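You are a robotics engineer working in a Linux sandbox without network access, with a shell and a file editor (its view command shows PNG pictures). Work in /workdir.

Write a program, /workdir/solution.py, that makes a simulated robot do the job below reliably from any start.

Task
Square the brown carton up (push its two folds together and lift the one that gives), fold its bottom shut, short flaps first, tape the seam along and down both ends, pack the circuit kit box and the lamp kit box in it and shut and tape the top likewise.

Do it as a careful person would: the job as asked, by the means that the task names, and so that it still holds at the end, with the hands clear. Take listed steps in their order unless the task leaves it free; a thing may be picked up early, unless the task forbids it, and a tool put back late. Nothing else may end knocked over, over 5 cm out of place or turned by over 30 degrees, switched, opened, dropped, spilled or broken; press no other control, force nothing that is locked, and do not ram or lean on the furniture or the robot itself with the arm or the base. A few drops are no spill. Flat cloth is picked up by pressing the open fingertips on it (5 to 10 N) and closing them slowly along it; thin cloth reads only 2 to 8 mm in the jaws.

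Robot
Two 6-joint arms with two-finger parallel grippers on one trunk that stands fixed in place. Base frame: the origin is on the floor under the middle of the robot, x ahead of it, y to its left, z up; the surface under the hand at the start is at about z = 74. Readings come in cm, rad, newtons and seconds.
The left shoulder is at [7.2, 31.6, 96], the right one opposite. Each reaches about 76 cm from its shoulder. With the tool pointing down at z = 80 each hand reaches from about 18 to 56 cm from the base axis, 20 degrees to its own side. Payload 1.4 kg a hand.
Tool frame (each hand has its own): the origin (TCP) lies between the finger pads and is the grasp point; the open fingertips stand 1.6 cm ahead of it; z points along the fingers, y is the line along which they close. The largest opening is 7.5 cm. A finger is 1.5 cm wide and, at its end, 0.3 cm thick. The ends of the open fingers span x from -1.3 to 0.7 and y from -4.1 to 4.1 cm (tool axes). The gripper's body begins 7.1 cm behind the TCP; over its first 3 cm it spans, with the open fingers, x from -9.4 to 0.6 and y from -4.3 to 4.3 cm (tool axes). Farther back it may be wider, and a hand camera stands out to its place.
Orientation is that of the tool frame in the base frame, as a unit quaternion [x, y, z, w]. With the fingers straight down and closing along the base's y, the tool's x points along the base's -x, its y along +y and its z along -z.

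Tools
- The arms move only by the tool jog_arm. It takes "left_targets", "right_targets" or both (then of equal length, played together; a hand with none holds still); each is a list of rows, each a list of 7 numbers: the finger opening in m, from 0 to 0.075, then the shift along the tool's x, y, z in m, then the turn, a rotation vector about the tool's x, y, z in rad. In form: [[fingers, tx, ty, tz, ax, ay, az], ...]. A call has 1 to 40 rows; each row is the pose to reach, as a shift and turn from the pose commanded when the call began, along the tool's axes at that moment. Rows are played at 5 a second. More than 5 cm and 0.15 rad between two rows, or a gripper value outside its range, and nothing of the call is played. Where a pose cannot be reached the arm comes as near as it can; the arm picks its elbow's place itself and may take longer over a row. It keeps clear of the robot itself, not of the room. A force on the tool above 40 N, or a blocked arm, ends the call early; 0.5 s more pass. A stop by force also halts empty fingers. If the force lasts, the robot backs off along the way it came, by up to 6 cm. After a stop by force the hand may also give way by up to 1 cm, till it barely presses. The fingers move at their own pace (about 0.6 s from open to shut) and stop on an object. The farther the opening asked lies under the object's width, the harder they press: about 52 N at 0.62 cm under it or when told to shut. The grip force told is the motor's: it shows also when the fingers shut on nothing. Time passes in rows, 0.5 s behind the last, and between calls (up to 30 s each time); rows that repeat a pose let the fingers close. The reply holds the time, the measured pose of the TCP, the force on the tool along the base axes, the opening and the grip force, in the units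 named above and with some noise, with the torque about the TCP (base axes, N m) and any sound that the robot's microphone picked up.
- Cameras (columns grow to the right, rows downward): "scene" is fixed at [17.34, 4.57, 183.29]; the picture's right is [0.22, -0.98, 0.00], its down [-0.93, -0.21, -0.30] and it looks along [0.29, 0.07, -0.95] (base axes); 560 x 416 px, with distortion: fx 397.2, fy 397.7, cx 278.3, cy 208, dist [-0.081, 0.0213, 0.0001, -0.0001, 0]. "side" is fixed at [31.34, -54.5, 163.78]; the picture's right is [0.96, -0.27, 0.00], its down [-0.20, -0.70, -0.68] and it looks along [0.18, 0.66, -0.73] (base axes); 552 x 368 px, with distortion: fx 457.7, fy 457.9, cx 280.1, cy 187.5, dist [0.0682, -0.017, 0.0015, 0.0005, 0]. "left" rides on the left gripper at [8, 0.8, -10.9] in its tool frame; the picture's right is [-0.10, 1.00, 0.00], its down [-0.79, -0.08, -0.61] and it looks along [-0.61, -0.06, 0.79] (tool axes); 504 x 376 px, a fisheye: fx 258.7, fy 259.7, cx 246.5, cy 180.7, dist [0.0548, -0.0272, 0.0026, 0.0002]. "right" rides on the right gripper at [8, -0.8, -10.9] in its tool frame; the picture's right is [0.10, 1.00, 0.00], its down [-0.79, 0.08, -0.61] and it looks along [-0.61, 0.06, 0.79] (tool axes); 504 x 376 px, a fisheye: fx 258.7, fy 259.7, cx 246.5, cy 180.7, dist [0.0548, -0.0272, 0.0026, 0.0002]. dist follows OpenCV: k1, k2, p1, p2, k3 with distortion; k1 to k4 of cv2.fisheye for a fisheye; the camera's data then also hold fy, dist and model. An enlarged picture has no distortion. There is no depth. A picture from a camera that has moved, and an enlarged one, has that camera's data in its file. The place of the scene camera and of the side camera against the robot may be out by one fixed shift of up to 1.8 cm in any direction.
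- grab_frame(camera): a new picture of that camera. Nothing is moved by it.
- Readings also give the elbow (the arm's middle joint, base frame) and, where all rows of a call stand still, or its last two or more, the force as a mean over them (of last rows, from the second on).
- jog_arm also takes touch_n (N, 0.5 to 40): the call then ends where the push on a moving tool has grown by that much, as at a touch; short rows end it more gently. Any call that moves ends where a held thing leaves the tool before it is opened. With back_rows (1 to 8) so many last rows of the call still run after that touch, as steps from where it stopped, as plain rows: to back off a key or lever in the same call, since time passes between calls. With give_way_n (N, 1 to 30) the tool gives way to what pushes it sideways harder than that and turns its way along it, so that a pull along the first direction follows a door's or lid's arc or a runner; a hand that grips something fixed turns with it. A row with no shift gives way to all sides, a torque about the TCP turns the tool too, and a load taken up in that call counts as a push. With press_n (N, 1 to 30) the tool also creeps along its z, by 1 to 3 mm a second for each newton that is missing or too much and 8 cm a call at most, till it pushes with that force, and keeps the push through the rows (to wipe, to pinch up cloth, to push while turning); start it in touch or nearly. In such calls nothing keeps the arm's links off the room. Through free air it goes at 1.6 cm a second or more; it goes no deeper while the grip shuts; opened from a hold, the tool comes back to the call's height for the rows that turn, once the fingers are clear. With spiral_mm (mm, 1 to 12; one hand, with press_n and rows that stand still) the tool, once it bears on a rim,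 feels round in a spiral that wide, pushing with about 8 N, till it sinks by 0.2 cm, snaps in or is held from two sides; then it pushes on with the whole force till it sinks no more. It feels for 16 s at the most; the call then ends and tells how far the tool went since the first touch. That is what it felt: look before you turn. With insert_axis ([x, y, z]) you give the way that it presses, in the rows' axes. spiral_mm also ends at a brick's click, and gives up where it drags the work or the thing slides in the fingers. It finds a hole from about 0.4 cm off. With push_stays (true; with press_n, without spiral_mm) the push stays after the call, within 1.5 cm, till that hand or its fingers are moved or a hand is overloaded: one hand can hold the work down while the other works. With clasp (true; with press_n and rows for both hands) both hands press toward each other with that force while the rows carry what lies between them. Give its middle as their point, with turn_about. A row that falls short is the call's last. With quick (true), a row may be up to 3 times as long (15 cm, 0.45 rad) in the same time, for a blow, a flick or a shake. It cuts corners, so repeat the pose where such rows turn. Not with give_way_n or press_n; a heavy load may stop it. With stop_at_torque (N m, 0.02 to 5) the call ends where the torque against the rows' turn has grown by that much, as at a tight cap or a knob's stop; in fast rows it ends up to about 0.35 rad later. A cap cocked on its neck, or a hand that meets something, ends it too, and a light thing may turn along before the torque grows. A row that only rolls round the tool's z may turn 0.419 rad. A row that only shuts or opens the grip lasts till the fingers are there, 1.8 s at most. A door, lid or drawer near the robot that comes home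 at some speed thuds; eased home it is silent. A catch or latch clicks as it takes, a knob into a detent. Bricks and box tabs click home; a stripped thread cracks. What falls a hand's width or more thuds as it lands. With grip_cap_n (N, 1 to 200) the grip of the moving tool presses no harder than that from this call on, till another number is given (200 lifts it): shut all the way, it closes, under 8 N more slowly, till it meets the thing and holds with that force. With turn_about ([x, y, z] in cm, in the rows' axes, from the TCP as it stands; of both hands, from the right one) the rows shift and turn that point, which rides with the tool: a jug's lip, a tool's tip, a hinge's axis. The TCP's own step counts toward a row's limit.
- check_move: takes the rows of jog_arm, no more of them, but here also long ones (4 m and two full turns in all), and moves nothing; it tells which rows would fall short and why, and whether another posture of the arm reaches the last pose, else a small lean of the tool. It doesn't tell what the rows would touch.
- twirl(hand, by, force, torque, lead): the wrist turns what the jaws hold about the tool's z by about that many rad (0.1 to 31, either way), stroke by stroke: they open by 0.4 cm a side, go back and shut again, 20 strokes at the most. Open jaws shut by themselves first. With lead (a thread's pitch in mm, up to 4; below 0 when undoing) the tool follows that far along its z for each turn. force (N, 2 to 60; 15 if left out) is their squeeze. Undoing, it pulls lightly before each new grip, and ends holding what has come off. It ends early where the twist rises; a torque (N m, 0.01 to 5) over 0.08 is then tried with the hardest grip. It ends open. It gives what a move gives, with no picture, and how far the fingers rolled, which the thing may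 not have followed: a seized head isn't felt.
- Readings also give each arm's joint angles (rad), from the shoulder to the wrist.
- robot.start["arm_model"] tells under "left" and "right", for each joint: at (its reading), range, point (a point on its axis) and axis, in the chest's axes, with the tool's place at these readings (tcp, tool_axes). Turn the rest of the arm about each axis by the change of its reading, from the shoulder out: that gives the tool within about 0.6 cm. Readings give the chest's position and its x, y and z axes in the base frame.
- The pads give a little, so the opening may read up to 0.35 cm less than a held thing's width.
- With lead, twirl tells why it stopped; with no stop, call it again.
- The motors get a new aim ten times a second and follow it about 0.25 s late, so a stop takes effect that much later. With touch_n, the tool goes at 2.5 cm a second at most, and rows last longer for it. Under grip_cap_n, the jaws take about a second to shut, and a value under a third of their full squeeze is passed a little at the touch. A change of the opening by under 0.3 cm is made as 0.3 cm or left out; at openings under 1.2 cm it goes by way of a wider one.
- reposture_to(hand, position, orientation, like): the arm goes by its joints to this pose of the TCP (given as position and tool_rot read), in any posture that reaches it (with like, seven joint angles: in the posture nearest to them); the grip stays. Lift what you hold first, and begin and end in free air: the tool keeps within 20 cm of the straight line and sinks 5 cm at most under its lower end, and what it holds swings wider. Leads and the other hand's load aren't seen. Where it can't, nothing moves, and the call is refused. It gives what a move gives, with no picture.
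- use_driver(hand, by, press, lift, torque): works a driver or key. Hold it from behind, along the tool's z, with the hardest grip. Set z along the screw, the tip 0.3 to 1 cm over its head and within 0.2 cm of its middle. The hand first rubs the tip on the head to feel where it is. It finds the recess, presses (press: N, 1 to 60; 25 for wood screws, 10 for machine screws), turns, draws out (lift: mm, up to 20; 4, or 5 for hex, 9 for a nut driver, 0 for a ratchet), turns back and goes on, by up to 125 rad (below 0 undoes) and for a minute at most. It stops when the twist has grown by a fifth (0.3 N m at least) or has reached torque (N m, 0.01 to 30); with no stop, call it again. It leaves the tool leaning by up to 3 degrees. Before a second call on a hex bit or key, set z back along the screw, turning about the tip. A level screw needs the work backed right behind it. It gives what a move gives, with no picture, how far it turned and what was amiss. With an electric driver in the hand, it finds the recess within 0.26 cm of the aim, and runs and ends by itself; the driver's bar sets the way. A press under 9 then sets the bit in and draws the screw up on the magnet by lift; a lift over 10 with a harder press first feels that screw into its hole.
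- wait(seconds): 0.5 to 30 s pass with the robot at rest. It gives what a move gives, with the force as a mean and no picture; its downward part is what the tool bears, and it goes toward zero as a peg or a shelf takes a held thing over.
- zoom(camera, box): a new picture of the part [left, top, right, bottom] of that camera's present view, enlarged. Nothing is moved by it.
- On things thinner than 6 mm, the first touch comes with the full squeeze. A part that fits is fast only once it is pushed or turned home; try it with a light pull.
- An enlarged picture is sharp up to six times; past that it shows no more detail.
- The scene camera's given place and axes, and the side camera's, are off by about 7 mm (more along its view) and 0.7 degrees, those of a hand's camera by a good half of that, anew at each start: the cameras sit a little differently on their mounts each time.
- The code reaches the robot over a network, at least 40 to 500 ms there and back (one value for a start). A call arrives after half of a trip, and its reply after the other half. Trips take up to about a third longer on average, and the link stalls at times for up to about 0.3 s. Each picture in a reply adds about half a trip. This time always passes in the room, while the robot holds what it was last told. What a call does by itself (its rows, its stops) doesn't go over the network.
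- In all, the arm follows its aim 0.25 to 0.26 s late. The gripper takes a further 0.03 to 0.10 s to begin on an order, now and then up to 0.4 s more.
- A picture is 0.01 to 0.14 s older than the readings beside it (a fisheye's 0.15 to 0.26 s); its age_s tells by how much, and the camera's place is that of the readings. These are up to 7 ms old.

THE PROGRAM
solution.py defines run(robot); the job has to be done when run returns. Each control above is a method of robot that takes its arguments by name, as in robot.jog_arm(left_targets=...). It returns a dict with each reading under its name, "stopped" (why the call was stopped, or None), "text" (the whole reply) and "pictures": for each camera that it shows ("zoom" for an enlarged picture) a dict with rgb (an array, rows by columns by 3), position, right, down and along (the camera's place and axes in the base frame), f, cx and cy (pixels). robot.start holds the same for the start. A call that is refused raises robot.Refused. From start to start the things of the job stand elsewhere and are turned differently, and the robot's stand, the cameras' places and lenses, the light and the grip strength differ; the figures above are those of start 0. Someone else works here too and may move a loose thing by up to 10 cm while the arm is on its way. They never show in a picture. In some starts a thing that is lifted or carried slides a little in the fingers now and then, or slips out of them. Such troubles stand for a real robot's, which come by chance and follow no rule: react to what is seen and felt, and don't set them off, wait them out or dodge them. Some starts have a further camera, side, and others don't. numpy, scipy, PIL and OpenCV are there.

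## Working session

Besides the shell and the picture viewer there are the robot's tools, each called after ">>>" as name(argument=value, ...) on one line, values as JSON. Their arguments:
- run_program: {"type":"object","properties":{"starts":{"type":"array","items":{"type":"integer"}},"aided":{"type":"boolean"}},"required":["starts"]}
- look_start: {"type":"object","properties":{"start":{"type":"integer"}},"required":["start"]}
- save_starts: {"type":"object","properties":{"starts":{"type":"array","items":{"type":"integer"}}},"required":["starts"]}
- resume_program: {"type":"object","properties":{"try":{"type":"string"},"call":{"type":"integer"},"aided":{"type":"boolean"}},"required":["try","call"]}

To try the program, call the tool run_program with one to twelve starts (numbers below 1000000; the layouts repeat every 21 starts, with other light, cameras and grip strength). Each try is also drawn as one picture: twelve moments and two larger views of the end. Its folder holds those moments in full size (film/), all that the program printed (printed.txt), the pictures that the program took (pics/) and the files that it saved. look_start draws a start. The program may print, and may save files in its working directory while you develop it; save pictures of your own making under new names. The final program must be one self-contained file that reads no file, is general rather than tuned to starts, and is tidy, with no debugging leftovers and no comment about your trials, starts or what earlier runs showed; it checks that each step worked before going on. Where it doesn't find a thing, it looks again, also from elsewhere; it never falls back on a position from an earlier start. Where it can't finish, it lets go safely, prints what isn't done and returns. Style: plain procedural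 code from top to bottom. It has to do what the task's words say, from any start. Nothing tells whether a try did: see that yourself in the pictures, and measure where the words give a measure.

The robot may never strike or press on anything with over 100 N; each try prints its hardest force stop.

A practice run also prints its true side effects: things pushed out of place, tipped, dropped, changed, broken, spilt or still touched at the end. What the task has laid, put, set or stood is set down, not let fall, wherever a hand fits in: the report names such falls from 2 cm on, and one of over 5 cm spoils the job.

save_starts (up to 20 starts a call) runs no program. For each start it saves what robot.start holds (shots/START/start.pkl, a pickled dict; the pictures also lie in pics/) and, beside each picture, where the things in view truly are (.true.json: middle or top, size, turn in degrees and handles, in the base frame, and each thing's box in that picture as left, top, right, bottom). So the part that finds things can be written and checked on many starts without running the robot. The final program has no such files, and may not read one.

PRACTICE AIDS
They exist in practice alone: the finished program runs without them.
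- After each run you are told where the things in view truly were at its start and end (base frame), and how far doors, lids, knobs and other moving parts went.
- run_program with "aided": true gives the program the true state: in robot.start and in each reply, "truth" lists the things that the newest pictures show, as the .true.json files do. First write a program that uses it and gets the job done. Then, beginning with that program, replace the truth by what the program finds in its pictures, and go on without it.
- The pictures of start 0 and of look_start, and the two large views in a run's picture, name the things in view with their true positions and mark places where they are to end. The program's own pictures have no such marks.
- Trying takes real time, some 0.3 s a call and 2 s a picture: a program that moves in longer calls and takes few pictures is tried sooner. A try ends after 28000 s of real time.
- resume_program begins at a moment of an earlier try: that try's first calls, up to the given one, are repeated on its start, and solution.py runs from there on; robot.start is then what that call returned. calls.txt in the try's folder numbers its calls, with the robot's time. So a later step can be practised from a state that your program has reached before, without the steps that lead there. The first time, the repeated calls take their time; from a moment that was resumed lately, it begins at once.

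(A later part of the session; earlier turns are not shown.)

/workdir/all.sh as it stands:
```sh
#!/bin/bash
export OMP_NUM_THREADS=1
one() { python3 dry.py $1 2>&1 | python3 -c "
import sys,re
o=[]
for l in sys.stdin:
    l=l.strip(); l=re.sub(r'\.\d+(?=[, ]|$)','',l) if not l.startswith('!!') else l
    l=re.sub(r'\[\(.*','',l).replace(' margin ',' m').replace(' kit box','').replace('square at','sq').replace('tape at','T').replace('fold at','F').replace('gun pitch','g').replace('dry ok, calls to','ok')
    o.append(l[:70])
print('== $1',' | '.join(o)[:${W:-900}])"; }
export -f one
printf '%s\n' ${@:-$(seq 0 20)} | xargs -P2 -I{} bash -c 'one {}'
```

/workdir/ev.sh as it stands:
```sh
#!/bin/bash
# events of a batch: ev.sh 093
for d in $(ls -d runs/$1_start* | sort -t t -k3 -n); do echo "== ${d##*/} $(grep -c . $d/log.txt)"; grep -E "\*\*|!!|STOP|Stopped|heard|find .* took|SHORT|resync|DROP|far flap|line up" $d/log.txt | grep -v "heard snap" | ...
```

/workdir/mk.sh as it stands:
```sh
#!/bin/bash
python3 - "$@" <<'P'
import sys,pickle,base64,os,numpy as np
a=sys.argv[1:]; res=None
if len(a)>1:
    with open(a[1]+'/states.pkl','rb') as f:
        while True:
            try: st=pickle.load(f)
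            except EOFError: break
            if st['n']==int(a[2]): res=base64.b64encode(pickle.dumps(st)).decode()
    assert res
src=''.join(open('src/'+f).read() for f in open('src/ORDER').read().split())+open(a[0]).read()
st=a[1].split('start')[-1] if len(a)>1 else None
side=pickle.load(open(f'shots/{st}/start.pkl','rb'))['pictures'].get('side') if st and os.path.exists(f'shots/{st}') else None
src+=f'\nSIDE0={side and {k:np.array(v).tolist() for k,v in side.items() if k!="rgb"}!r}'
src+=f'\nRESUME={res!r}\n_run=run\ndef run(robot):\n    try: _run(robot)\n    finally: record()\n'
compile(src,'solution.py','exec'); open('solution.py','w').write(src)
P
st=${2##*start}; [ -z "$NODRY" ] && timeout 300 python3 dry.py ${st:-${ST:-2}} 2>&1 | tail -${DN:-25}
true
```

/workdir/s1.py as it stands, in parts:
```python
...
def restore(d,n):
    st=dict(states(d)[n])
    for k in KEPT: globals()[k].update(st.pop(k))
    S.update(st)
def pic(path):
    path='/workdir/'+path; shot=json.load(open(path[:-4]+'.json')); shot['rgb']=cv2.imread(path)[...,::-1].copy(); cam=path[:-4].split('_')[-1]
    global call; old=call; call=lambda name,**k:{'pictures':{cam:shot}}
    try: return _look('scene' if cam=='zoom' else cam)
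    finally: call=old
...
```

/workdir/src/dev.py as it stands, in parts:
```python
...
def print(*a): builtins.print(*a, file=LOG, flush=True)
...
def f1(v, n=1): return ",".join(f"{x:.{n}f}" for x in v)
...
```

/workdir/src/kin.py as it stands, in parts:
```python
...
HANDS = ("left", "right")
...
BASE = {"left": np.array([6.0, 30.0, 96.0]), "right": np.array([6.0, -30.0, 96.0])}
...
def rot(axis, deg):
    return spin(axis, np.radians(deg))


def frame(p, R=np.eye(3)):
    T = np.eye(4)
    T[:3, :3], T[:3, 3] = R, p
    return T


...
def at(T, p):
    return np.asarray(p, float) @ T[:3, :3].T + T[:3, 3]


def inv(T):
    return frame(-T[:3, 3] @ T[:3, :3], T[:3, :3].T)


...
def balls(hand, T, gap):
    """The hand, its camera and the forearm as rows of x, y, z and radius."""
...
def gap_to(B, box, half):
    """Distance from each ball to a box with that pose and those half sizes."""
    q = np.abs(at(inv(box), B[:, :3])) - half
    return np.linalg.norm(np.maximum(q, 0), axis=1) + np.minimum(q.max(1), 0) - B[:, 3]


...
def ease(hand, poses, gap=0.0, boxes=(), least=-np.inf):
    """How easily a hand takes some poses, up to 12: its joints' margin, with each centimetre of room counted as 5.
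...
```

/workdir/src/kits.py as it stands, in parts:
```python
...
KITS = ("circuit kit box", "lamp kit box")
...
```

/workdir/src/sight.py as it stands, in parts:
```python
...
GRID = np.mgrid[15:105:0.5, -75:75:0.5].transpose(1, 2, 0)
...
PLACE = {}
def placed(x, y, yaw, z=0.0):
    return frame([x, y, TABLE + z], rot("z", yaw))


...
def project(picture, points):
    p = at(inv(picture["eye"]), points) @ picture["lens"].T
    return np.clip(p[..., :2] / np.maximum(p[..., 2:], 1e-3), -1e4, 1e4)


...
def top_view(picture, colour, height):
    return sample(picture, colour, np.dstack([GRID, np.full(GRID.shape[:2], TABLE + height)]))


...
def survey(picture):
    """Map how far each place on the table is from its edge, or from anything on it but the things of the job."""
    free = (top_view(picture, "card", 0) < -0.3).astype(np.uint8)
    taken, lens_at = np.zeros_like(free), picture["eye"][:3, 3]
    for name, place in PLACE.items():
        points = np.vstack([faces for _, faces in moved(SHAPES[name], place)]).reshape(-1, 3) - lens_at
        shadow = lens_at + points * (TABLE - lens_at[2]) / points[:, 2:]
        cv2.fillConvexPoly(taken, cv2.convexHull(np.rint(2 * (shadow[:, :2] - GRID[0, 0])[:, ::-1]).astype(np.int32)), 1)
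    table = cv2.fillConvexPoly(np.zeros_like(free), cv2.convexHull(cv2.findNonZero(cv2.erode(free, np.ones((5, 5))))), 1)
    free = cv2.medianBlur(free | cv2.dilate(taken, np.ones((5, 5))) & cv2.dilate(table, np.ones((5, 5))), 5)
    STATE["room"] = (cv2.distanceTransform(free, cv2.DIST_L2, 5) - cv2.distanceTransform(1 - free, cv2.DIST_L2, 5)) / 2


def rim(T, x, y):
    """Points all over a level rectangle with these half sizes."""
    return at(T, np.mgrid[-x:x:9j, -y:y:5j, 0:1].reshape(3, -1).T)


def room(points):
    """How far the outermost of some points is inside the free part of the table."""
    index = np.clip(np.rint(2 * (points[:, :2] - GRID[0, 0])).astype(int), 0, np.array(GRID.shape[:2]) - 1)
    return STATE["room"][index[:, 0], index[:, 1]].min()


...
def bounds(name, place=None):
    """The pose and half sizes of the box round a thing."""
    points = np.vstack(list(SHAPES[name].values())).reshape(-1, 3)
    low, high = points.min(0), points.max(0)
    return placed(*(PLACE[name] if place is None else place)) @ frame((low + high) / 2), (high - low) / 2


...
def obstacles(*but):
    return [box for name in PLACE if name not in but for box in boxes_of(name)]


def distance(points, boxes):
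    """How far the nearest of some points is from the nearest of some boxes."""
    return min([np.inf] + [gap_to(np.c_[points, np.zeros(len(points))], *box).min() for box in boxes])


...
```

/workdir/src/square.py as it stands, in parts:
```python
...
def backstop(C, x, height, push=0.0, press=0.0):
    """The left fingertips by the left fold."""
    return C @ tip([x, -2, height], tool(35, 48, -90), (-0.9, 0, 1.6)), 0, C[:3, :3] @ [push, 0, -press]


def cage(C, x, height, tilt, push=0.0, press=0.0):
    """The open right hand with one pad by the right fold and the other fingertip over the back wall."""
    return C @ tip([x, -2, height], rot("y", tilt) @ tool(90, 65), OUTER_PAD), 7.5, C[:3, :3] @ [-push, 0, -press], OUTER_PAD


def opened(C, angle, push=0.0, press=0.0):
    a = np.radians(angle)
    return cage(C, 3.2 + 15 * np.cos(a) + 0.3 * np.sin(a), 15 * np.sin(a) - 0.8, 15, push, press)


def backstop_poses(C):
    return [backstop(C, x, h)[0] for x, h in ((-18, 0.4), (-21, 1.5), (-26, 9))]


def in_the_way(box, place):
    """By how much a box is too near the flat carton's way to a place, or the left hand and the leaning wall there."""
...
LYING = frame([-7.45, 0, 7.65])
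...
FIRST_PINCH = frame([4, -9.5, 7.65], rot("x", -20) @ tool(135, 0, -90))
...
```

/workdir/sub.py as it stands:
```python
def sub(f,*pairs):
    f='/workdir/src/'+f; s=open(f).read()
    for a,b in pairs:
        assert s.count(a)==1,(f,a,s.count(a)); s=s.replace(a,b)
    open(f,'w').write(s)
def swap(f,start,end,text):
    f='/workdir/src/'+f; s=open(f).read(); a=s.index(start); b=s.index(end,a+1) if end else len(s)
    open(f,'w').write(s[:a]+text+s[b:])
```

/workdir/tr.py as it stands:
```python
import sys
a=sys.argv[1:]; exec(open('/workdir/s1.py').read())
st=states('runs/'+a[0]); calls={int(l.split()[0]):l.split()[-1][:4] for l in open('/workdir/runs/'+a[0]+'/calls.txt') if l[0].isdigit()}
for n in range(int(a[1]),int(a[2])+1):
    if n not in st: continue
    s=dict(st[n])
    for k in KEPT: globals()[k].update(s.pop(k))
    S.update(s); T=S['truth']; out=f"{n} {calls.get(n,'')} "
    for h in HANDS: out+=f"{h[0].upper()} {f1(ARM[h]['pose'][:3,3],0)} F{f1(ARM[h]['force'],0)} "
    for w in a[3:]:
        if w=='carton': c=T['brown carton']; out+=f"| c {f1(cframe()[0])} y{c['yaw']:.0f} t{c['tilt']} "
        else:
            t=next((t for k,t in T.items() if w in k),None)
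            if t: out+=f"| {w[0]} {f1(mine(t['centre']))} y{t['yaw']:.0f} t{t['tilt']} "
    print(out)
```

```bash
cd /workdir && cat > /tmp/a.py <<'E'
exec(open('/workdir/s1.py').read())
for d in ('096_start14','096_start16'):
    restore('runs/'+d,40); print(d,{k:f1(v,0) for k,v in PLACE.items()})
    near = [name for name in KITS if min(np.linalg.norm(PLACE[name][:2] - BASE[hand][:2]) for hand in HANDS) < 62]
    fixed = obstacles("carton", *near); R=[]
    for x in range(44,60,2):
      for y in range(-30,-8,2):
        for yaw in range(-121,-60,7):
          for line in (0,4):
            C=placed(x,y,yaw); D=C@frame([0,line,0])
            c=[5 * room(rim(C @ frame([0, 3.5+line/2, 0]), 18.4, 9.2-line/2)) + 5, 5 * room(at(D, [[-19.5, -2, 0]])) - 7, 5 * distance(rim(C @ frame([-3, 0, 3]), 21.4, 12.7), fixed) + 3]
            if min(c)<3: continue
            c+=[ease("left", backstop_poses(D), 0, fixed), ease("right", [cage(D, 20, 1, 10)[0], opened(D, 90)[0], opened(D, 135)[0]], 7.5, fixed)]
            c+=[out + ease("right", [frame(-out * C[:3, 1]) @ C @ LYING @ FIRST_PINCH], 4, fixed) for out in (0,6)]
            R.append((min(c),line,x,y,yaw,c))
    for line in (0,4):
      for r in sorted([r for r in R if r[1]==line],key=lambda r:-r[0])[:6]: print(r[1:5],f1(r[5],0))
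E
python3 /tmp/a.py
```

```text
096_start14 {'carton': '50,-25,-114', 'circuit kit box': '66,-1,-42', 'lamp kit box': '79,12,-0', 'tape gun': '48,-59,-24'}
(0, 50, -22, -79) 21,14,8,12,11,11,5
(0, 44, -22, -114) 33,35,9,10,12,4,7
(0, 50, -20, -79) 14,7,9,12,12,11,4
(0, 52, -22, -79) 26,21,4,12,12,12,10
(0, 52, -20, -72) 19,9,8,12,12,7,2
(0, 48, -22, -79) 14,7,4,12,10,7,2
(4, 52, -18, -72) 19,12,8,12,12,12,12
(4, 50, -18, -72) 12,5,16,12,12,12,10
(4, 52, -16, -72) 12,5,6,12,12,12,12
(4, 50, -22, -79) 33,24,8,12,12,11,5
(4, 50, -20, -79) 26,17,9,12,12,11,4
(4, 52, -22, -79) 26,31,4,12,12,12,10
096_start16 {'carton': '44,-25,-118', 'circuit kit box': '67,-10,-43', 'lamp kit box': '74,1,-58', 'tape gun': '46,-61,-17'}
(0, 50, -24, -79) 8,4,9,12,12,12,9
(0, 48, -24, -79) 10,4,16,12,12,8,4
(0, 46, -24, -114) 19,21,3,12,12,2,4
(0, 46, -28, -93) 16,21,9,12,-8,-3,-10
(0, 44, -28, -93) 19,17,6,12,-9,-8,-11
(0, 44, -26, -93) 14,10,15,12,-1,-8,-12
(4, 50, -24, -79) 8,4,9,12,12,12,9
(4, 48, -20, -107) 21,19,3,12,12,5,6
(4, 48, -24, -86) 8,5,13,12,12,3,-4
(4, 46, -24, -79) 15,3,14,12,12,4,-5
(4, 44, -26, -86) 15,11,14,12,7,-5,-5
(4, 46, -24, -114) 36,40,3,-5,10,2,4
```

```bash
cd /workdir && cat > /tmp/a.py <<'E'
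exec(open('/workdir/s1.py').read())
out=[]
for d in ('096_start14','096_start16'):
    d='runs/'+d; restore(d,40)
    p=pic(d+'/pics/001_zoom.png'); g=np.mgrid[15:95:0.2,-70:30:0.2].transpose(1,2,0); pts=np.dstack([g,np.full(g.shape[:2],74.)])
    im=cv2.remap(p['rgb'],project(p,pts).astype(np.float32),None,cv2.INTER_LINEAR)[...,::-1].copy()
    im=np.clip(im*1.6,0,255).astype(np.uint8)
    R=cv2.remap(S['room'],((g-GRID[0,0])*2)[...,::-1].astype(np.float32),None,cv2.INTER_LINEAR)
    im[np.abs(R)<0.15]=(0,0,255); im[np.abs(R-3)<0.1]=(0,255,255)
    C=placed(50,-24,-79)
    for t in at(C,[[-19.5,-2,0],[-19.5,2,0],[-18.4,12.7,0],[-18.4,-12.7,0],[18.4,12.7,0],[18.4,-12.7,0]]): cv2.circle(im,(int((t[1]+70)*5),int((t[0]-15)*5)),3,(255,255,255),-1)
    out.append(im[::-1,::-1])
cv2.imwrite('/workdir/v/a.jpg',np.hstack(out))
E
python3 /tmp/a.py
```

```text
Traceback (most recent call last):
  File "/tmp/a.py", line 5, in <module>
    p=pic(d+'/pics/001_zoom.png'); g=np.mgrid[15:95:0.2,-70:30:0.2].transpose(1,2,0); pts=np.dstack([g,np.full(g.shape[:2],74.)])
  File "<string>", line 32, in pic
FileNotFoundError: [Errno 2] No such file or directory: '/workdir/runs/096_start14/pics/001_zoom.json'
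```

View /workdir/v/a.jpg

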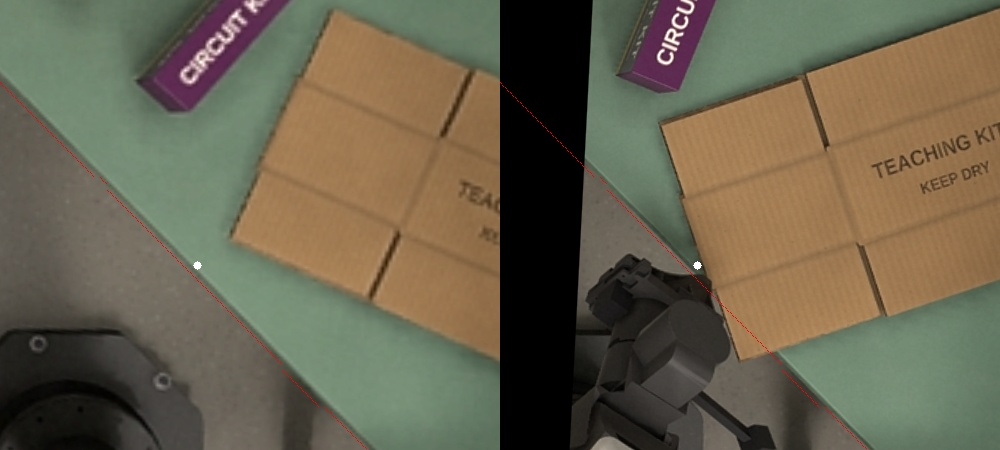

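```bash
cd /workdir && sed -i "s#001_zoom.png#002_zoom.png#" /tmp/a.py && python3 /tmp/a.py
```

```text
(no output)
```

View /workdir/v/a.jpg

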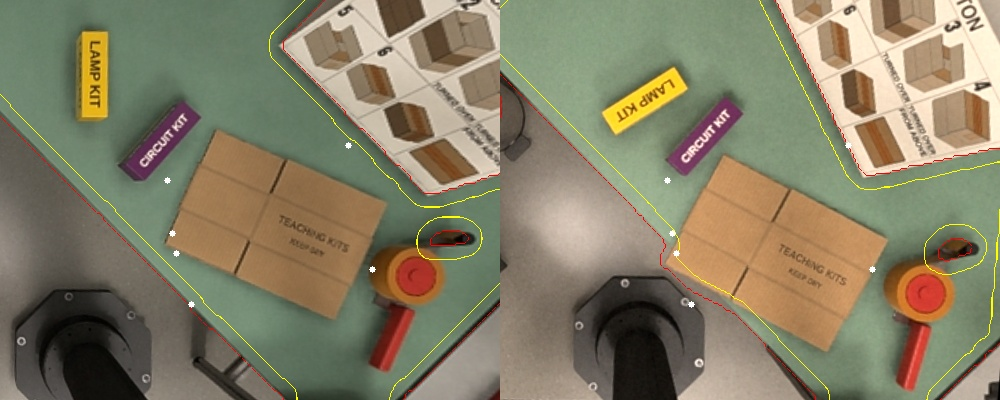

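```bash
cd /workdir && cat > /tmp/a.py <<'E'
exec(open('/workdir/s1.py').read())
restore('runs/096_start16',40)
C=placed(50,-24,-79)
for line in (0,2,4):
    D=C@frame([0,line,0]); B=balls('left',backstop(D,-18.4,.35)[0],0)[:35]
    for a in (90,106,112):
        wall=C@frame([-18.4,0,0],rot('y',-a))@frame([7.5,0,0]); g=gap_to(B,wall,np.array([7.5,12.6,.2])); g[[0,1,10,11]]=9
        print(line,a,round(g.min(),1),g.argmin(),f1(at(inv(C),B[34,:3])))
d='runs/096_start16'; p=pic(d+'/pics/002_zoom.png')
free = (top_view(p, "card", 0) < -0.3).astype(np.uint8); e=cv2.erode(free, np.ones((5, 5)))
n,l,st,c=cv2.connectedComponentsWithStats(e); print([(s[4],f1(GRID[0,0]+k[::-1]/2,0)) for s,k in zip(st,c)][1:])
E
python3 /tmp/a.py
```

```text
0 90 0.5 2 -20.6,-15.1,9.5
0 106 -0.7 26 -20.6,-15.1,9.5
0 112 -1.5 26 -20.6,-15.1,9.5
2 90 0.3 34 -20.6,-13.1,9.5
2 106 -1.1 34 -20.6,-13.1,9.5
2 112 -1.5 26 -20.6,-13.1,9.5
4 90 0.3 34 -20.6,-11.1,9.5
4 106 -1.4 34 -20.6,-11.1,9.5
4 112 -1.5 26 -20.6,-11.1,9.5
[(np.int32(12824), '70,-19'), (np.int32(6), '75,32')]
```

```bash
cd /workdir && python3 - <<'E'
from sub import *
sub('sight.py',
('''    table = cv2.fillConvexPoly(np.zeros_like(free), cv2.convexHull(cv2.findNonZero(cv2.erode(free, np.ones((5, 5))))), 1)
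''','''    _, labels, sizes, _ = cv2.connectedComponentsWithStats(cv2.erode(free, np.ones((5, 5))))
    wide = ((labels > 0) & (sizes[labels, cv2.CC_STAT_AREA] > 400)).astype(np.uint8)
    table = cv2.fillConvexPoly(np.zeros_like(free), cv2.convexHull(cv2.findNonZero(wide)), 1)
'''))
E
cat > /tmp/a.py <<'E'
exec(open('/workdir/s1.py').read())
for d in ('096_start14','096_start16'):
    restore('runs/'+d,40); survey(pic('runs/'+d+'/pics/002_zoom.png')); print(d,{k:f1(v,0) for k,v in PLACE.items()})
    fixed = obstacles("carton", *KITS); R=[]
    for x in range(44,64,2):
      for y in range(-30,0,2):
        for yaw in range(-135,-60,7):
            C=placed(x,y,yaw)
            c=[5 * room(rim(C @ frame([0, 3.5, 0]), 18.4, 9.2)) + 5, 5 * room(at(C, [[-19.5, -2, 0]])) - 7, 5 * distance(rim(C @ frame([-3, 0, 3]), 21.4, 12.7), fixed) + 3]
            if min(c)<3: continue
            c+=[ease("left", backstop_poses(C), 0, fixed), ease("right", [cage(C, 20, 1, 10)[0], opened(C, 90)[0], opened(C, 135)[0]], 7.5, fixed)]
            c+=[out + ease("right", [frame(-out * C[:3, 1]) @ C @ LYING @ FIRST_PINCH], 4, fixed) for out in (0,6)]
            R.append((min(c),x,y,yaw,c,[in_the_way(bounds(n),(x,y,yaw)) for n in KITS] if min(c)>3 else []))
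    for r in sorted(R,key=lambda r:-r[0])[:12]: print(r[1:4],f1(r[4],0),f1(r[5]))
E
python3 /tmp/a.py
```

```text
096_start14 {'carton': '50,-25,-114', 'circuit kit box': '66,-1,-42', 'lamp kit box': '79,12,-0', 'tape gun': '48,-59,-24'}
(44, -16, -114) 12,14,43,12,12,12,13 3.5,0.0
(46, -18, -114) 26,28,38,12,12,12,14 3.4,0.0
(46, -16, -114) 19,21,47,12,12,12,14 3.8,0.0
(46, -14, -114) 12,14,56,12,12,12,14 3.4,0.0
(48, -16, -114) 26,28,51,12,12,12,18 3.5,0.0
(48, -16, -107) 16,19,52,12,12,12,16 3.8,0.0
(48, -14, -114) 19,20,60,12,12,12,18 3.8,0.0
(48, -12, -114) 12,12,70,12,12,12,18 3.4,0.0
(50, -16, -107) 22,26,55,12,12,12,18 3.7,0.0
(50, -14, -107) 16,18,65,12,12,12,18 3.7,0.0
(52, -20, -107) 43,47,38,12,12,12,14 3.6,0.0
(52, -18, -107) 36,40,47,12,12,12,16 3.6,0.0
096_start16 {'carton': '44,-25,-118', 'circuit kit box': '67,-10,-43', 'lamp kit box': '74,1,-58', 'tape gun': '46,-61,-17'}
(56, -18, -100) 12,14,69,12,12,12,14 3.0,3.8
(58, -16, -100) 14,14,82,12,12,12,18 3.6,3.8
(60, -16, -93) 14,12,79,12,12,12,18 3.6,3.7
(52, -20, -107) 15,18,61,12,12,10,11 3.6,1.1
(62, -16, -86) 10,10,79,12,9,12,18 3.8,3.7
(48, -20, -114) 12,12,52,10,12,9,14 3.8,0.0
(58, -18, -93) 8,12,66,12,12,12,16 3.6,3.6
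(52, -22, -107) 10,24,51,12,12,9,8 3.8,0.0
(52, -18, -107) 8,10,70,12,12,12,13 3.4,2.1
(54, -20, -100) 8,14,57,12,12,12,9 3.3,1.7
(54, -16, -107) 8,10,83,8,12,12,18 3.2,3.6
(58, -18, -100) 8,21,72,12,12,12,16 3.6,3.5
```

```bash
cd /workdir && python3 - <<'E'
from sub import *
sub('square.py',("for hand in HANDS) < 62]","for hand in HANDS) < 69]"))
E
NODRY=1 ./mk.sh none.py; W=1200 ./all.sh 14 16
```

```text
== 14 sq 49,-23,-114 -> 48,-18,-114 m10 | shift circuit left 65,0,-42 -> 66,12,-66 m7 h 2 p 45 skew 0 | drag ((-14, 3, 0), (8, -3, 0)) m12 | F 49,-10,-105 m12 | T 42,-16,-184,66 m10 | g 63 m9 | F 38,-10,-125 m2 | slide (-1, 60) m12 | pack circuit right 68 m-100  | shift circuit left 66,12,-66 -> 51,-6,-88 m18 h 2 p 45 skew 0 | pack circuit right 68 m11  | carry 10 m12 | pack lamp right 68 m-148  | shift lamp left 78,13,-180 -> 51,-3,-166 m16 h 2 p 35 skew 0 | pack lamp right 68 m9  | carry 10 m12 | F 44,-22,-95 m12 | slide (-1, 60) m12 | T 44,-9,-168,54 m5 | g 63 m6 | ok 301
== 16 sq 44,-23,-117 -> 48,-18,-114 m10 | shift circuit right 67,-8,-42 -> 69,-18,60 m16 h 2 p 35 skew 20 | drag ((-14, -9, 0), (8, 9, 0)) m12 | F 46,-18,-105 m6 | !! [45] right m-4.4 clear 17.4 [-11.  40.  44.  92.  45. -85.] | !! [46] right m-2.4 clear 16.1 [-11.  40.  40.  90.  45. -85.] | T 47,-18,-188,54 m6 | g 57 m10 | !! [103] left m-0.6 clear 15.8 [-37.  68.  18.  50. -23. -67.] | !! [123] left m-0.6 clear 15.8 [-37.  68.  18.  50. -23. -67.] | F 43,-8,-125 m-5 | slide (-1, 60) m12 | pack circuit right 88 m-47  | shift circuit right 69,-18,60 -> 57,-18,-11 m0 h 20 p 35 skew 0 | pack circuit right 68 m9  | carry 10 m12 | pack lamp right 88 m-111  | shift lamp left 73,2,123 -> 54,-12,138 m16 h 2 p 35 skew 20 | pack lamp right 68 m10  | carry 10 m12 | F 49,-20,-95 m12 | slide (-1, 60) m12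 | T 47,-18,-180,48 m6 | g 60 m7 | ok 301
```

>>> run_program(starts=[14,16,17,18], aided=true)

```text
start 14: the program ran to its end; ended at 1099 s after 559 calls; force stops 2, the hardest at 128 N; side effects: none; picture: runs/097_start14/film.png
truly, at the start (base frame, cm): brown carton middle [53.0, -17.0, 74.2], turned -114.0 degrees; circuit kit box middle [65.9, 0.2, 77.2], turned -42.0 degrees; brown carton inside top [48.9, -15.2, 81.8], turned -114.0 degrees; lamp kit box middle [78.3, 13.1, 77.2], turned -180.0 degrees; brown carton back bottom flap middle [38.8, -27.2, 75.1], turned to 0.0 degrees (shut 90.0, open 0.0); brown carton right bottom flap middle [37.7, -30.6, 74.4], turned to -0.0 degrees (shut 90.0, open 0.0); brown carton front bottom flap middle [44.8, -13.5, 74.2], turned to 0.0 degrees (shut 90.0, open 0.0); brown carton left bottom flap middle [46.6, -10.4, 74.8], turned to 0.0 degrees (shut 90.0, open 0.0); brown carton back wall middle [46.9, -30.8, 75.1], turned to 178.0 degrees (shut 90.0, open 0.0); brown carton left wall middle [54.4, -13.8, 74.8], turned to 2.0 degrees (shut 90.0, open 0.0); brown carton back top flap middle [55.1, -34.3, 75.1], turned to 0.0 degrees (shut 90.0, open 0.0); brown carton front top flap middle [61.1, -20.6, 74.2], turned to 0.0 degrees (shut 90.0, open 0.0); red tape gun middle [36.8, -47.4, 76.9], turned -24.0 degrees; brown carton left top flap middle [62.2, -17.3, 74.8], turned to 0.0 degrees (shut 90.0, open 0.0)
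truly, at the end (base frame, cm): brown carton middle [44.8, -9.2, 79.2], turned 6.0 degrees; circuit kit box middle [47.5, -21.8, 78.0], turned 5.0 degrees; brown carton inside top [45.5, -16.9, 74.8], turned 6.0 degrees; lamp kit box middle [46.2, -14.0, 78.0], turned -175.0 degrees; red tape gun middle [33.5, -50.1, 76.9], turned -18.0 degrees; brown carton left top flap middle [38.2, -17.6, 83.9], turned to 90.0 degrees (shut 90.0, open 0.0); scrap tray middle [9.5, -70.4, 75.5], turned -135.0 degrees; brown carton left wall middle [34.4, -18.0, 79.2], turned to 89.5 degrees (shut 90.0, open 0.0); brown carton back top flap middle [46.0, -20.7, 84.3], turned to 90.1 degrees (shut 90.0, open 0.0); brown carton back wall middle [46.4, -24.5, 79.2], turned to 90.5 degrees (shut 90.0, open 0.0); brown carton left bottom flap middle [38.2, -17.6, 74.5], turned to 89.7 degrees (shut 90.0, open 0.0); brown carton back bottom flap middle [46.0, -20.7, 74.2], turned to 90.0 degrees (shut 90.0, open 0.0); brown carton front top flap middle [45.1, -13.0, 84.3], turned to 90.3 degrees (shut 90.0, open 0.0)
truly, parts that move: brown carton back bottom flap turns from 90 (shut) to 0 (open) degrees: 0 at the start, -1.8 to 90.3 on the way, 90 at the end; brown carton right bottom flap turns from 90 (shut) to 0 (open) degrees: -0 at the start, -0 to 120.1 on the way, 89.7 at the end; brown carton front bottom flap turns from 90 (shut) to 0 (open) degrees: 0 at the start, -0.1 to 90.3 on the way, 90 at the end; brown carton left bottom flap turns from 90 (shut) to 0 (open) degrees: 0 at the start, 0 to 123.1 on the way, 89.7 at the end; brown carton back wall turns from 90 (shut) to 0 (open) degrees: 178 at the start, 45 to 178 on the way, 90.5 at the end; brown carton left wall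 turns from 90 (shut) to 0 (open) degrees: 2 at the start, 2 to 135.1 on the way, 89.5 at the end; brown carton back top flap turns from 90 (shut) to 0 (open) degrees: 0 at the start, -0.4 to 90.3 on the way, 90.1 at the end; brown carton front top flap turns from 90 (shut) to 0 (open) degrees: 0 at the start, -3.7 to 90.3 on the way, 90.3 at the end

start 16: the program ran to its end; ended at 621 s after 281 calls; force stops 0; side effects: none; picture: runs/097_start16/film.png
truly, at the start (base frame, cm): circuit kit box middle [67.2, -8.7, 77.2], turned -42.0 degrees; brown carton inside top [44.1, -15.2, 81.8], turned -117.0 degrees; lamp kit box middle [73.8, 2.8, 77.2], turned 123.0 degrees; brown carton back bottom flap middle [33.3, -26.5, 75.1], turned to 0.0 degrees (shut 90.0, open 0.0); brown carton right bottom flap middle [32.1, -29.8, 74.4], turned to -0.0 degrees (shut 90.0, open 0.0); brown carton front bottom flap middle [40.2, -13.1, 74.2], turned to 0.0 degrees (shut 90.0, open 0.0); brown carton left bottom flap middle [42.2, -10.2, 74.8], turned to 0.0 degrees (shut 90.0, open 0.0); brown carton back wall middle [41.2, -30.5, 75.1], turned to 178.0 degrees (shut 90.0, open 0.0); brown carton right wall middle [39.6, -33.7, 74.4], turned to 2.0 degrees (shut 90.0, open 0.0); brown carton left wall middle [49.7, -14.1, 74.8], turned to 2.0 degrees (shut 90.0, open 0.0); brown carton back top flap middle [49.1, -34.6, 75.1], turned to 0.0 degrees (shut 90.0, open 0.0); brown carton front top flap middle [56.0, -21.3, 74.2], turned to 0.0 degrees (shut 90.0, open 0.0); brown carton left top flap middle [57.2, -18.0, 74.8], turned to 0.0 degrees (shut 90.0, open 0.0); red tape gun middle [34.3, -50.8, 76.9], turned -15.0 degrees
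truly, at the end (base frame, cm): brown carton middle [48.8, -25.4, 79.2], turned -2.0 degrees; circuit kit box middle [68.4, -25.2, 77.2], turned 31.0 degrees; brown carton inside top [48.6, -33.1, 74.8], turned -2.0 degrees; lamp kit box middle [73.8, 2.8, 77.2], turned 123.0 degrees; brown carton left top flap middle [37.6, -32.7, 87.7], turned to 1.3 degrees (shut 90.0, open 0.0); red tape gun middle [33.9, -51.1, 76.9], turned -15.0 degrees; brown carton back top flap middle [48.5, -40.7, 88.2], turned to 0.3 degrees (shut 90.0, open 0.0); brown carton left wall middle [37.5, -32.7, 79.3], turned to 89.5 degrees (shut 90.0, open 0.0); brown carton back wall middle [48.5, -40.7, 79.3], turned to 90.5 degrees (shut 90.0, open 0.0); brown carton left bottom flap middle [41.3, -32.8, 74.6], turned to 89.8 degrees (shut 90.0, open 0.0); brown carton front top flap middle [48.8, -25.4, 88.1], turned to 0.6 degrees (shut 90.0, open 0.0); brown carton back bottom flap middle [48.6, -36.9, 74.2], turned to 89.9 degrees (shut 90.0, open 0.0); brown carton front bottom flap middle [48.7, -29.2, 74.2], turned to 90.1 degrees (shut 90.0, open 0.0); brown carton right top flap middle [59.9, -33.4, 87.7], turned to -1.1 degrees (shut 90.0, open 0.0); scrap tray middle [9.5, -77.4, 75.5], turned -135.0 degrees; brown carton right bottom flap middle [56.0, -33.3, 74.6], turned to 89.8 degrees (shut 90.0, open 0.0)
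truly, parts that move: brown carton back bottom flap turns from 90 (shut) to 0 (open) degrees: 0 at the start, -1.5 to 90.3 on the way, 89.9 at the end; brown carton right bottom flap turns from 90 (shut) to 0 (open) degrees: -0 at the start, -0 to 123.9 on the way, 89.8 at the end; brown carton front bottom flap turns from 90 (shut) to 0 (open) degrees: 0 at the start, -1.5 to 90.3 on the way, 90.1 at the end; brown carton left bottom flap turns from 90 (shut) to 0 (open) degrees: 0 at the start, 0 to 126.4 on the way, 89.8 at the end; brown carton back wall turns from 90 (shut) to 0 (open) degrees: 178 at the start, 45 to 178 on the way, 90.5 at the end; brown carton right wall turns from 90 (shut) to 0 (open) degrees: 2 at the start, 2 to 135.1 on the way, 89.5 at the end; brown carton left wall turns from 90 (shut) to 0 (open) degrees: 2 at the start, 2 to 135.1 on the way, 89.5 at the end; brown carton back top flap turns from 90 (shut) to 0 (open) degrees: 0 at the start, -0.9 to 4.3 on the way, 0.3 at the end
Stopped: the circuit kit box cannot be moved. Not done: pack the kit boxes, fold the top shut, tape the top.

start 17: the program ran to its end; ended at 964 s after 451 calls; force stops 0; side effects: none; picture: runs/097_start17/film.png
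truly, at the start (base frame, cm): circuit kit box middle [51.2, 17.5, 77.2], turned -10.0 degrees; brown carton inside top [47.2, -1.2, 81.8], turned -110.0 degrees; lamp kit box middle [61.5, 29.9, 77.2], turned 146.0 degrees; brown carton left bottom flap middle [44.6, 3.5, 74.8], turned to 0.0 degrees (shut 90.0, open 0.0); brown carton front bottom flap middle [43.0, 0.3, 74.2], turned to 0.0 degrees (shut 90.0, open 0.0); brown carton right bottom flap middle [37.0, -17.2, 74.4], turned to -0.0 degrees (shut 90.0, open 0.0); red tape gun middle [55.3, -38.6, 76.9], turned 15.0 degrees; brown carton right wall middle [45.0, -20.2, 74.4], turned to 2.0 degrees (shut 90.0, open 0.0); brown carton back bottom flap middle [37.9, -13.8, 75.1], turned to 0.0 degrees (shut 90.0, open 0.0); brown carton left wall middle [52.6, 0.5, 74.8], turned to 2.0 degrees (shut 90.0, open 0.0); brown carton back wall middle [46.2, -16.8, 75.1], turned to 178.0 degrees (shut 90.0, open 0.0); brown carton back top flap middle [54.5, -19.9, 75.1], turned to 0.0 degrees (shut 90.0, open 0.0); brown carton left top flap middle [60.6, -2.4, 74.8], turned to 0.0 degrees (shut 90.0, open 0.0)
truly, at the end (base frame, cm): brown carton middle [42.5, -4.1, 79.2], turned 11.0 degrees; circuit kit box middle [44.0, -16.9, 78.0], turned -170.0 degrees; brown carton inside top [43.9, -11.7, 74.8], turned 11.0 degrees; lamp kit box middle [42.9, -9.9, 78.0], turned 14.0 degrees; brown carton left top flap middle [36.7, -13.0, 83.9], turned to 90.0 degrees (shut 90.0, open 0.0); brown carton left wall middle [33.0, -13.7, 79.2], turned to 89.5 degrees (shut 90.0, open 0.0); brown carton back wall middle [45.4, -19.2, 79.2], turned to 90.5 degrees (shut 90.0, open 0.0); brown carton back top flap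 middle [44.7, -15.5, 84.3], turned to 90.1 degrees (shut 90.0, open 0.0); red tape gun middle [56.3, -38.4, 76.9], turned 15.0 degrees; brown carton left bottom flap middle [36.7, -13.0, 74.5], turned to 89.7 degrees (shut 90.0, open 0.0)
truly, parts that move: brown carton left bottom flap turns from 90 (shut) to 0 (open) degrees: 0 at the start, 0 to 124.1 on the way, 89.7 at the end; brown carton front bottom flap turns from 90 (shut) to 0 (open) degrees: 0 at the start, -1.5 to 90.3 on the way, 90 at the end; brown carton right bottom flap turns from 90 (shut) to 0 (open) degrees: -0 at the start, -0 to 119.1 on the way, 89.7 at the end; brown carton right wall turns from 90 (shut) to 0 (open) degrees: 2 at the start, 2 to 135.1 on the way, 89.5 at the end; brown carton back bottom flap turns from 90 (shut) to 0 (open) degrees: 0 at the start, -1.8 to 90.3 on the way, 90 at the end; brown carton left wall turns from 90 (shut) to 0 (open) degrees: 2 at the start, 2 to 135.1 on the way, 89.5 at the end; brown carton back wall turns from 90 (shut) to 0 (open) degrees: 178 at the start, 45 to 178 on the way, 90.5 at the end; brown carton back top flap turns from 90 (shut) to 0 (open) degrees: 0 at the start, -0.1 to 90.3 on the way, 90.1 at the end

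start 18: the program ran to its end; ended at 926 s after 478 calls; force stops 0; side effects: none; picture: runs/097_start18/film.png
truly, at the start (base frame, cm): circuit kit box middle [41.7, 37.4, 77.2], turned -15.0 degrees; brown carton inside top [44.0, 19.7, 81.8], turned -124.0 degrees; lamp kit box middle [47.3, 52.9, 77.2], turned -13.0 degrees; brown carton right bottom flap middle [30.4, 6.5, 74.4], turned to -0.0 degrees (shut 90.0, open 0.0); brown carton back bottom flap middle [32.0, 9.7, 75.1], turned to 0.0 degrees (shut 90.0, open 0.0); brown carton back wall middle [39.4, 4.7, 75.1], turned to 178.0 degrees (shut 90.0, open 0.0); brown carton back top flap middle [46.8, -0.2, 75.1], turned to 0.0 degrees (shut 90.0, open 0.0); brown carton front bottom flap middle [40.3, 22.1, 74.2], turned to 0.0 degrees (shut 90.0, open 0.0); brown carton left bottom flap middle [42.6, 24.8, 74.8], turned to 0.0 degrees (shut 90.0, open 0.0); brown carton left wall middle [49.7, 20.1, 74.8], turned to 2.0 degrees (shut 90.0, open 0.0); brown carton front top flap middle [55.1, 12.3, 74.2], turned to 0.0 degrees (shut 90.0, open 0.0); red tape gun middle [53.3, -19.6, 76.9], turned 31.0 degrees; brown carton left top flap middle [56.7, 15.4, 74.8], turned to 0.0 degrees (shut 90.0, open 0.0)
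truly, at the end (base frame, cm): brown carton middle [39.5, -1.2, 79.2], turned 22.0 degrees; circuit kit box middle [43.1, -13.5, 78.0], turned -158.0 degrees; brown carton inside top [42.4, -8.3, 74.8], turned 22.0 degrees; lamp kit box middle [40.6, -6.6, 78.0], turned -154.0 degrees; scrap tray middle [51.5, -58.0, 75.5], turned -90.0 degrees; brown carton left top flap middle [35.6, -11.0, 83.9], turned to 90.0 degrees (shut 90.0, open 0.0); brown carton left wall middle [32.1, -12.5, 79.2], turned to 89.5 degrees (shut 90.0, open 0.0); buzzer middle [51.5, -77.0, 89.2], turned -90.0 degrees; red tier middle [51.5, -77.0, 86.6], turned -90.0 degrees; brown carton back wall middle [45.4, -15.4, 79.2], turned to 90.5 degrees (shut 90.0, open 0.0); brown carton back top flap middle [43.9, -11.8, 84.3], turned to 90.1 degrees (shut 90.0, open 0.0); amber tier middle [51.5, -77.0, 83.0], turned -90.0 degrees; green tier middle [51.5, -77.0, 79.4], turned -90.0 degrees; brown carton left bottom flap middle [35.6, -11.0, 74.5], turned to 89.7 degrees (shut 90.0, open 0.0)
truly, parts that move: brown carton right bottom flap turns from 90 (shut) to 0 (open) degrees: -0 at the start, -0.1 to 123.4 on the way, 89.7 at the end; brown carton back bottom flap turns from 90 (shut) to 0 (open) degrees: 0 at the start, -2.1 to 90.3 on the way, 90 at the end; brown carton back wall turns from 90 (shut) to 0 (open) degrees: 178 at the start, 45 to 178 on the way, 90.5 at the end; brown carton back top flap turns from 90 (shut) to 0 (open) degrees: 0 at the start, -0.7 to 90.3 on the way, 90.1 at the end; brown carton front bottom flap turns from 90 (shut) to 0 (open) degrees: 0 at the start, -0.9 to 90.3 on the way, 90 at the end; brown carton left bottom flap turns from 90 (shut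) to 0 (open) degrees: 0 at the start, 0 to 124.8 on the way, 89.7 at the end; brown carton left wall turns from 90 (shut) to 0 (open) degrees: 2 at the start, 2 to 135 on the way, 89.5 at the end; brown carton front top flap turns from 90 (shut) to 0 (open) degrees: 0 at the start, -1.7 to 90.3 on the way, 90.3 at the end
```

```bash
cd /workdir && N=22 W=190 ./ev.sh 097; grep -n -B12 -A6 "128 N" runs/097_start14/log.txt | cut -c1-170
```

```text
== 097_start14 389
[50] ** circuit kit box moved 1.5,0.8,0.1 tilt 0
[54] SHORT right 0.3,0.1,0.8 an: row 1 (row 1: the arm can't take that pose from this posture; short by 0.0 cm and 0.052 rad)
resync right -0.7,-0.2,-2.4
!! [143] right margin 0.3 clear 3.6 [ 26.  11. 174. -82.  16. -83.]
[373] STOP stopped in row 5 (right hand): the held thing left the tool; the commanded pose is now the measured one
resync right 0.0,0.0,0.0
DROPPED 374 54.9,-1.4,85.9
!! [463] right margin 12.1 clear -0.0 [-40.  -4. 162. -32.  13. -13.]
[464] STOP stopped in row 14 (right hand): the force on the tool passed its limit at 128 N (the readings are from after the stop) (hand on the robot's body); the
resync right 0.0,0.0,0.0
!! [467] right margin 9.6 clear -1.0 [-39.   1. 165. -39.  13. -13.]
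[468] SHORT right -1.3,0.1,2.2 an: row 1 (row 1: the arm would meet the robot's body; short by 0.9 cm and 0.052 rad)
!! [468] right margin 8.0 clear -0.3 [-39.  19. 166. -58.  13. -13.]
[469] SHORT right -1.3,0.1,7.7 an: row 1 (row 1: the arm would meet the robot's body; short by 0.8 cm and 0.0 rad)
!! [469] right margin 8.2 clear -1.0 [-39.  26. 166. -66.  13. -13.]
[470] SHORT right -1.3,0.0,7.7 an: row 1 (row 1: the arm would meet the robot's body; short by 2.7 cm and 0.052 rad)
!! [470] right margin 8.2 clear -1.0 [-39.  26. 166. -66.  13. -13.]
[471] SHORT right -1.3,0.1,7.7 an: row 1 (row 1: the arm would meet the robot's body; short by 2.6 cm and 0.052 rad)
!! [471] right margin 10.9 clear -0.8 [-39.  -5. 163. -32.  13. -13.]
[472] SHORT right -1.3,0.0,0.7 an: row 1 (row 1: the arm would meet the robot's body; short by 0.8 cm and 0.07 rad)
!! [473] right margin 15.5 clear -0.3 [-39. -16. 159. -16.  13. -13.]
!! [476] right margin 18.8 clear 0.1 [-38.  -0. 156. -20.  10. -14.]
== 097_start16 168
[50] ** circuit kit box moved 1.3,1.2,0.2 tilt 1
!! [103] right margin -3.7 clear 17.3 [-14.  35.  52.  91.  47. -83.]
!! [106] right margin -1.7 clear 14.5 [-14.  36.  47.  89.  47. -83.]
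!! [189] left margin -5.9 clear 15.1 [-35.  71.  13.  56. -27. -65.]
!! [215] left margin -5.9 clear 15.1 [-35.  72.  13.  55. -27. -65.]
!! [236] left margin -2.8 clear 15.9 [-28.  76.  16.  36. -32. -41.]
[268] STOP stopped in row 7 (right hand): the held thing left the tool; the commanded pose is now the measured one
resync right 0.0,0.0,0.0
DROPPED 269 67.8,-27.5,89.0
Stopped: the circuit kit box cannot be moved. Not done: pack the kit boxes, fold the top shut, tape the top.
== 097_start17 305
[297] STOP stopped in row 6 (left hand): the held thing left the tool; the commanded pose is now the measured one
resync left 0.0,0.0,0.0
DROPPED 298 58.8,28.9,87.8
[324] ** lamp kit box moved 1.5,0.1,0.0 tilt 0
== 097_start18 308
[70] STOP stopped in row 15 (right hand): the arm was blocked (hand on something outside); the commanded pose is now the measured one
resync left 0.0,0.0,0.0
resync right 0.0,0.0,0.0
[105] STOP stopped in row 15 (right hand): the arm was blocked (hand on something outside); the commanded pose is now the measured one
resync left 0.0,0.0,0.0
resync right 0.0,0.0,0.0
[354] ** lamp kit box moved 1.3,0.3,0.0 tilt 0
280-[450] B55 L 42.1,-12.4,89.7 e0.3,-0.4,0.6/2 F-0,5,7 g0.0 R 42.1,-22.6,85.1 e-0.2,-0.1,-0.7/1 F4,1,5 g6.0 
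281-[452] B70 L 41.8,-12.9,88.1 e0.0,-0.2,0.1/0 F-2,2,7 g0.0 R 42.1,-22.6,85.2 e-0.2,-0.1,-0.6/1 F1,-1,3 g6.0 
282-[454] B88 L 41.7,-13.2,86.3 e-0.1,-0.1,-0.1/0 F3,-2,8 g0.0 R 42.1,-22.8,85.1 e-0.2,-0.3,-0.7/1 F-1,1,5 g5.9 
283-[454]  c 45.2,-17.3,79.2 y5 t90 wall 90 90 b(lrfb) 90 90 90 90 t(lrfb) 90 90 79 88
284-flaps 45.5,-16.8,-175.4,51.5,44.6 0.09,0.10,0.71,4.18,5.98 0.82
285-[456]  c 45.2,-17.3,79.2 y5 t90 wall 90 90 b(lrfb) 90 90 90 90 t(lrfb) 86 87 40 50
286-==== [456] tape the top
287-[461] held L 41.1,-16.9,85.3 e-0.0,0.0,-1.0/1 F-2,6,11 g4.8 
288-flaps 45.4,-17.0,-174.5,90.0,90.0 0.09,0.09,0.66,10.00,10.00 0.98
289-[462]  c 45.2,-17.4,79.2 y5 t90 wall 90 90 b(lrfb) 90 90 90 90 t(lrfb) 90 90 90 90
290-gun pitch 36 margin 5.3
291-!! [463] right margin 12.1 clear -0.0 [-40.  -4. 162. -32.  13. -13.]
292:[464] STOP stopped in row 14 (right hand): the force on the tool passed its limit at 128 N (the readings are from after the stop) (hand on the robot's body); the
293-resync right 0.0,0.0,0.0
294-  confirm tape gun -0.11,-0.07,-0.28 -0.30,0.55,0.08
295-!! [467] right margin 9.6 clear -1.0 [-39.   1. 165. -39.  13. -13.]
296-[468] SHORT right -1.3,0.1,2.2 an: row 1 (row 1: the arm would meet the robot's body; short by 0.9 cm and 0.052 rad)
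297-!! [468] right margin 8.0 clear -0.3 [-39.  19. 166. -58.  13. -13.]
298-[469] SHORT right -1.3,0.1,7.7 an: row 1 (row 1: the arm would meet the robot's body; short by 0.8 cm and 0.0 rad)
```

```bash
cd /workdir && grep -E "gun|strayed|gripped R|tape at|fold at|square at|shift" runs/097_start14/log.txt | grep -v roller | cut -c1-150; python3 tr.py 097_start14 40 559 gun | awk '{k=$(NF-2) $(NF-1) $NF; if(k!=p && $NF=="t0") print; p=k}' | cut -c1-120
```

```text
square at 50.0,-24.8,-114.1 -> 52.0,-20.0,-107.0 margin 10
shift circuit kit box right 66.1,-0.7,-42.0 -> 69.0,-33.0,47.3 margin 6 h 2.5 p 28 skew 20
[50] gripped R 61.6,3.6,79.4 e0.3,-0.0,0.3/1 F-6,-5,1 g5.0 
square at 51.7,-19.6,-105.3 -> 51.7,-19.6,-105.3 margin 12
square at 51.5,-19.8,-105.1 -> 51.5,-19.8,-105.1 margin 11
fold at 47.0,-14.0,-105.0 margin 12.0
[152] strayed tape gun 23
tape at 43.5,-19.3,-188.0,66.0 margin 11.3
gun pitch 66 margin 10.3
  confirm tape gun 0.05,0.04,0.16 -0.03,0.27,0.39
[206] gripped R 31.7,-47.7,76.8 e0.1,-0.1,-0.1/0 F-4,3,3 g2.2 
[277] strayed tape gun 82
fold at 40.0,-8.0,-125.0 margin -0.6
shift circuit kit box right 70.0,-32.6,47.7 -> 57.0,-18.0,-11.8 margin 0 h 20 p 35 skew 0
[315] gripped R 68.0,-34.6,78.2 e-0.0,0.2,-0.1/1 F-12,3,1 g4.7 
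[331] gripped R 60.5,-18.7,77.9 e0.1,-0.2,0.0/1 F3,1,3 g4.7 
shift lamp kit box left 78.7,12.2,-0.1 -> 51.0,-3.0,13.7 margin 16 h 2.5 p 35 skew 0
[372] gripped R 54.3,-1.9,77.8 e0.1,0.1,-0.1/0 F3,2,3 g4.7 
[389] gripped R 54.9,-1.3,78.0 e0.3,0.1,0.1/1 F6,5,4 g4.7 
fold at 44.0,-22.0,-95.0 margin 12.0
[415] strayed tape gun 57
tape at 45.5,-15.6,-176.0,60.0 margin 6.2
gun pitch 36 margin 5.3
  confirm tape gun -0.11,-0.07,-0.28 -0.30,0.55,0.08
[470] gripped R 30.0,-47.3,84.6 e0.0,0.0,0.0/0 F0,0,2 g3.3 
gun pitch 45 margin 5.6
  confirm tape gun 0.00,0.03,0.07 0.22,0.53,0.81
[479] gripped R 30.2,-47.1,83.1 e0.0,0.0,0.0/0 F0,-2,1 g3.3 
gun pitch 45 margin 5.6
  confirm tape gun -0.02,0.01,-0.02 0.06,0.48,0.36
[489] gripped R 31.7,-47.5,77.0 e0.1,-0.1,0.1/1 F-4,1,1 g2.2 
[550] ** tape gun moved -1.6,-2.8,-6.1 tilt 0
40 jog_ L 24,48,99 F1,2,2 R 24,-48,99 F0,-0,1 | g 36.8,-48.3,76.9 y-24 t0 
206 jog_ L 40,-18,93 F1,-0,9 R 32,-48,77 F-4,3,3 | g 36.8,-48.4,76.9 y-24 t0 
266 jog_ L 50,-3,101 F6,-2,1 R 31,-47,79 F-1,0,-2 | g 36.4,-48.3,79.4 y-24 t0 
267 jog_ L 50,-3,101 F6,-3,0 R 32,-48,77 F-3,1,9 | g 36.5,-48.4,76.9 y-24 t0 
269 jog_ L 50,-3,101 F4,-3,0 R 32,-47,77 F-1,0,3 | g 36.5,-48.4,76.9 y-24 t0 
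550 jog_ L 47,0,95 F1,-1,0 R 29,-47,83 F1,-1,2 | g 33.5,-51.0,76.9 y-18 t0 
```

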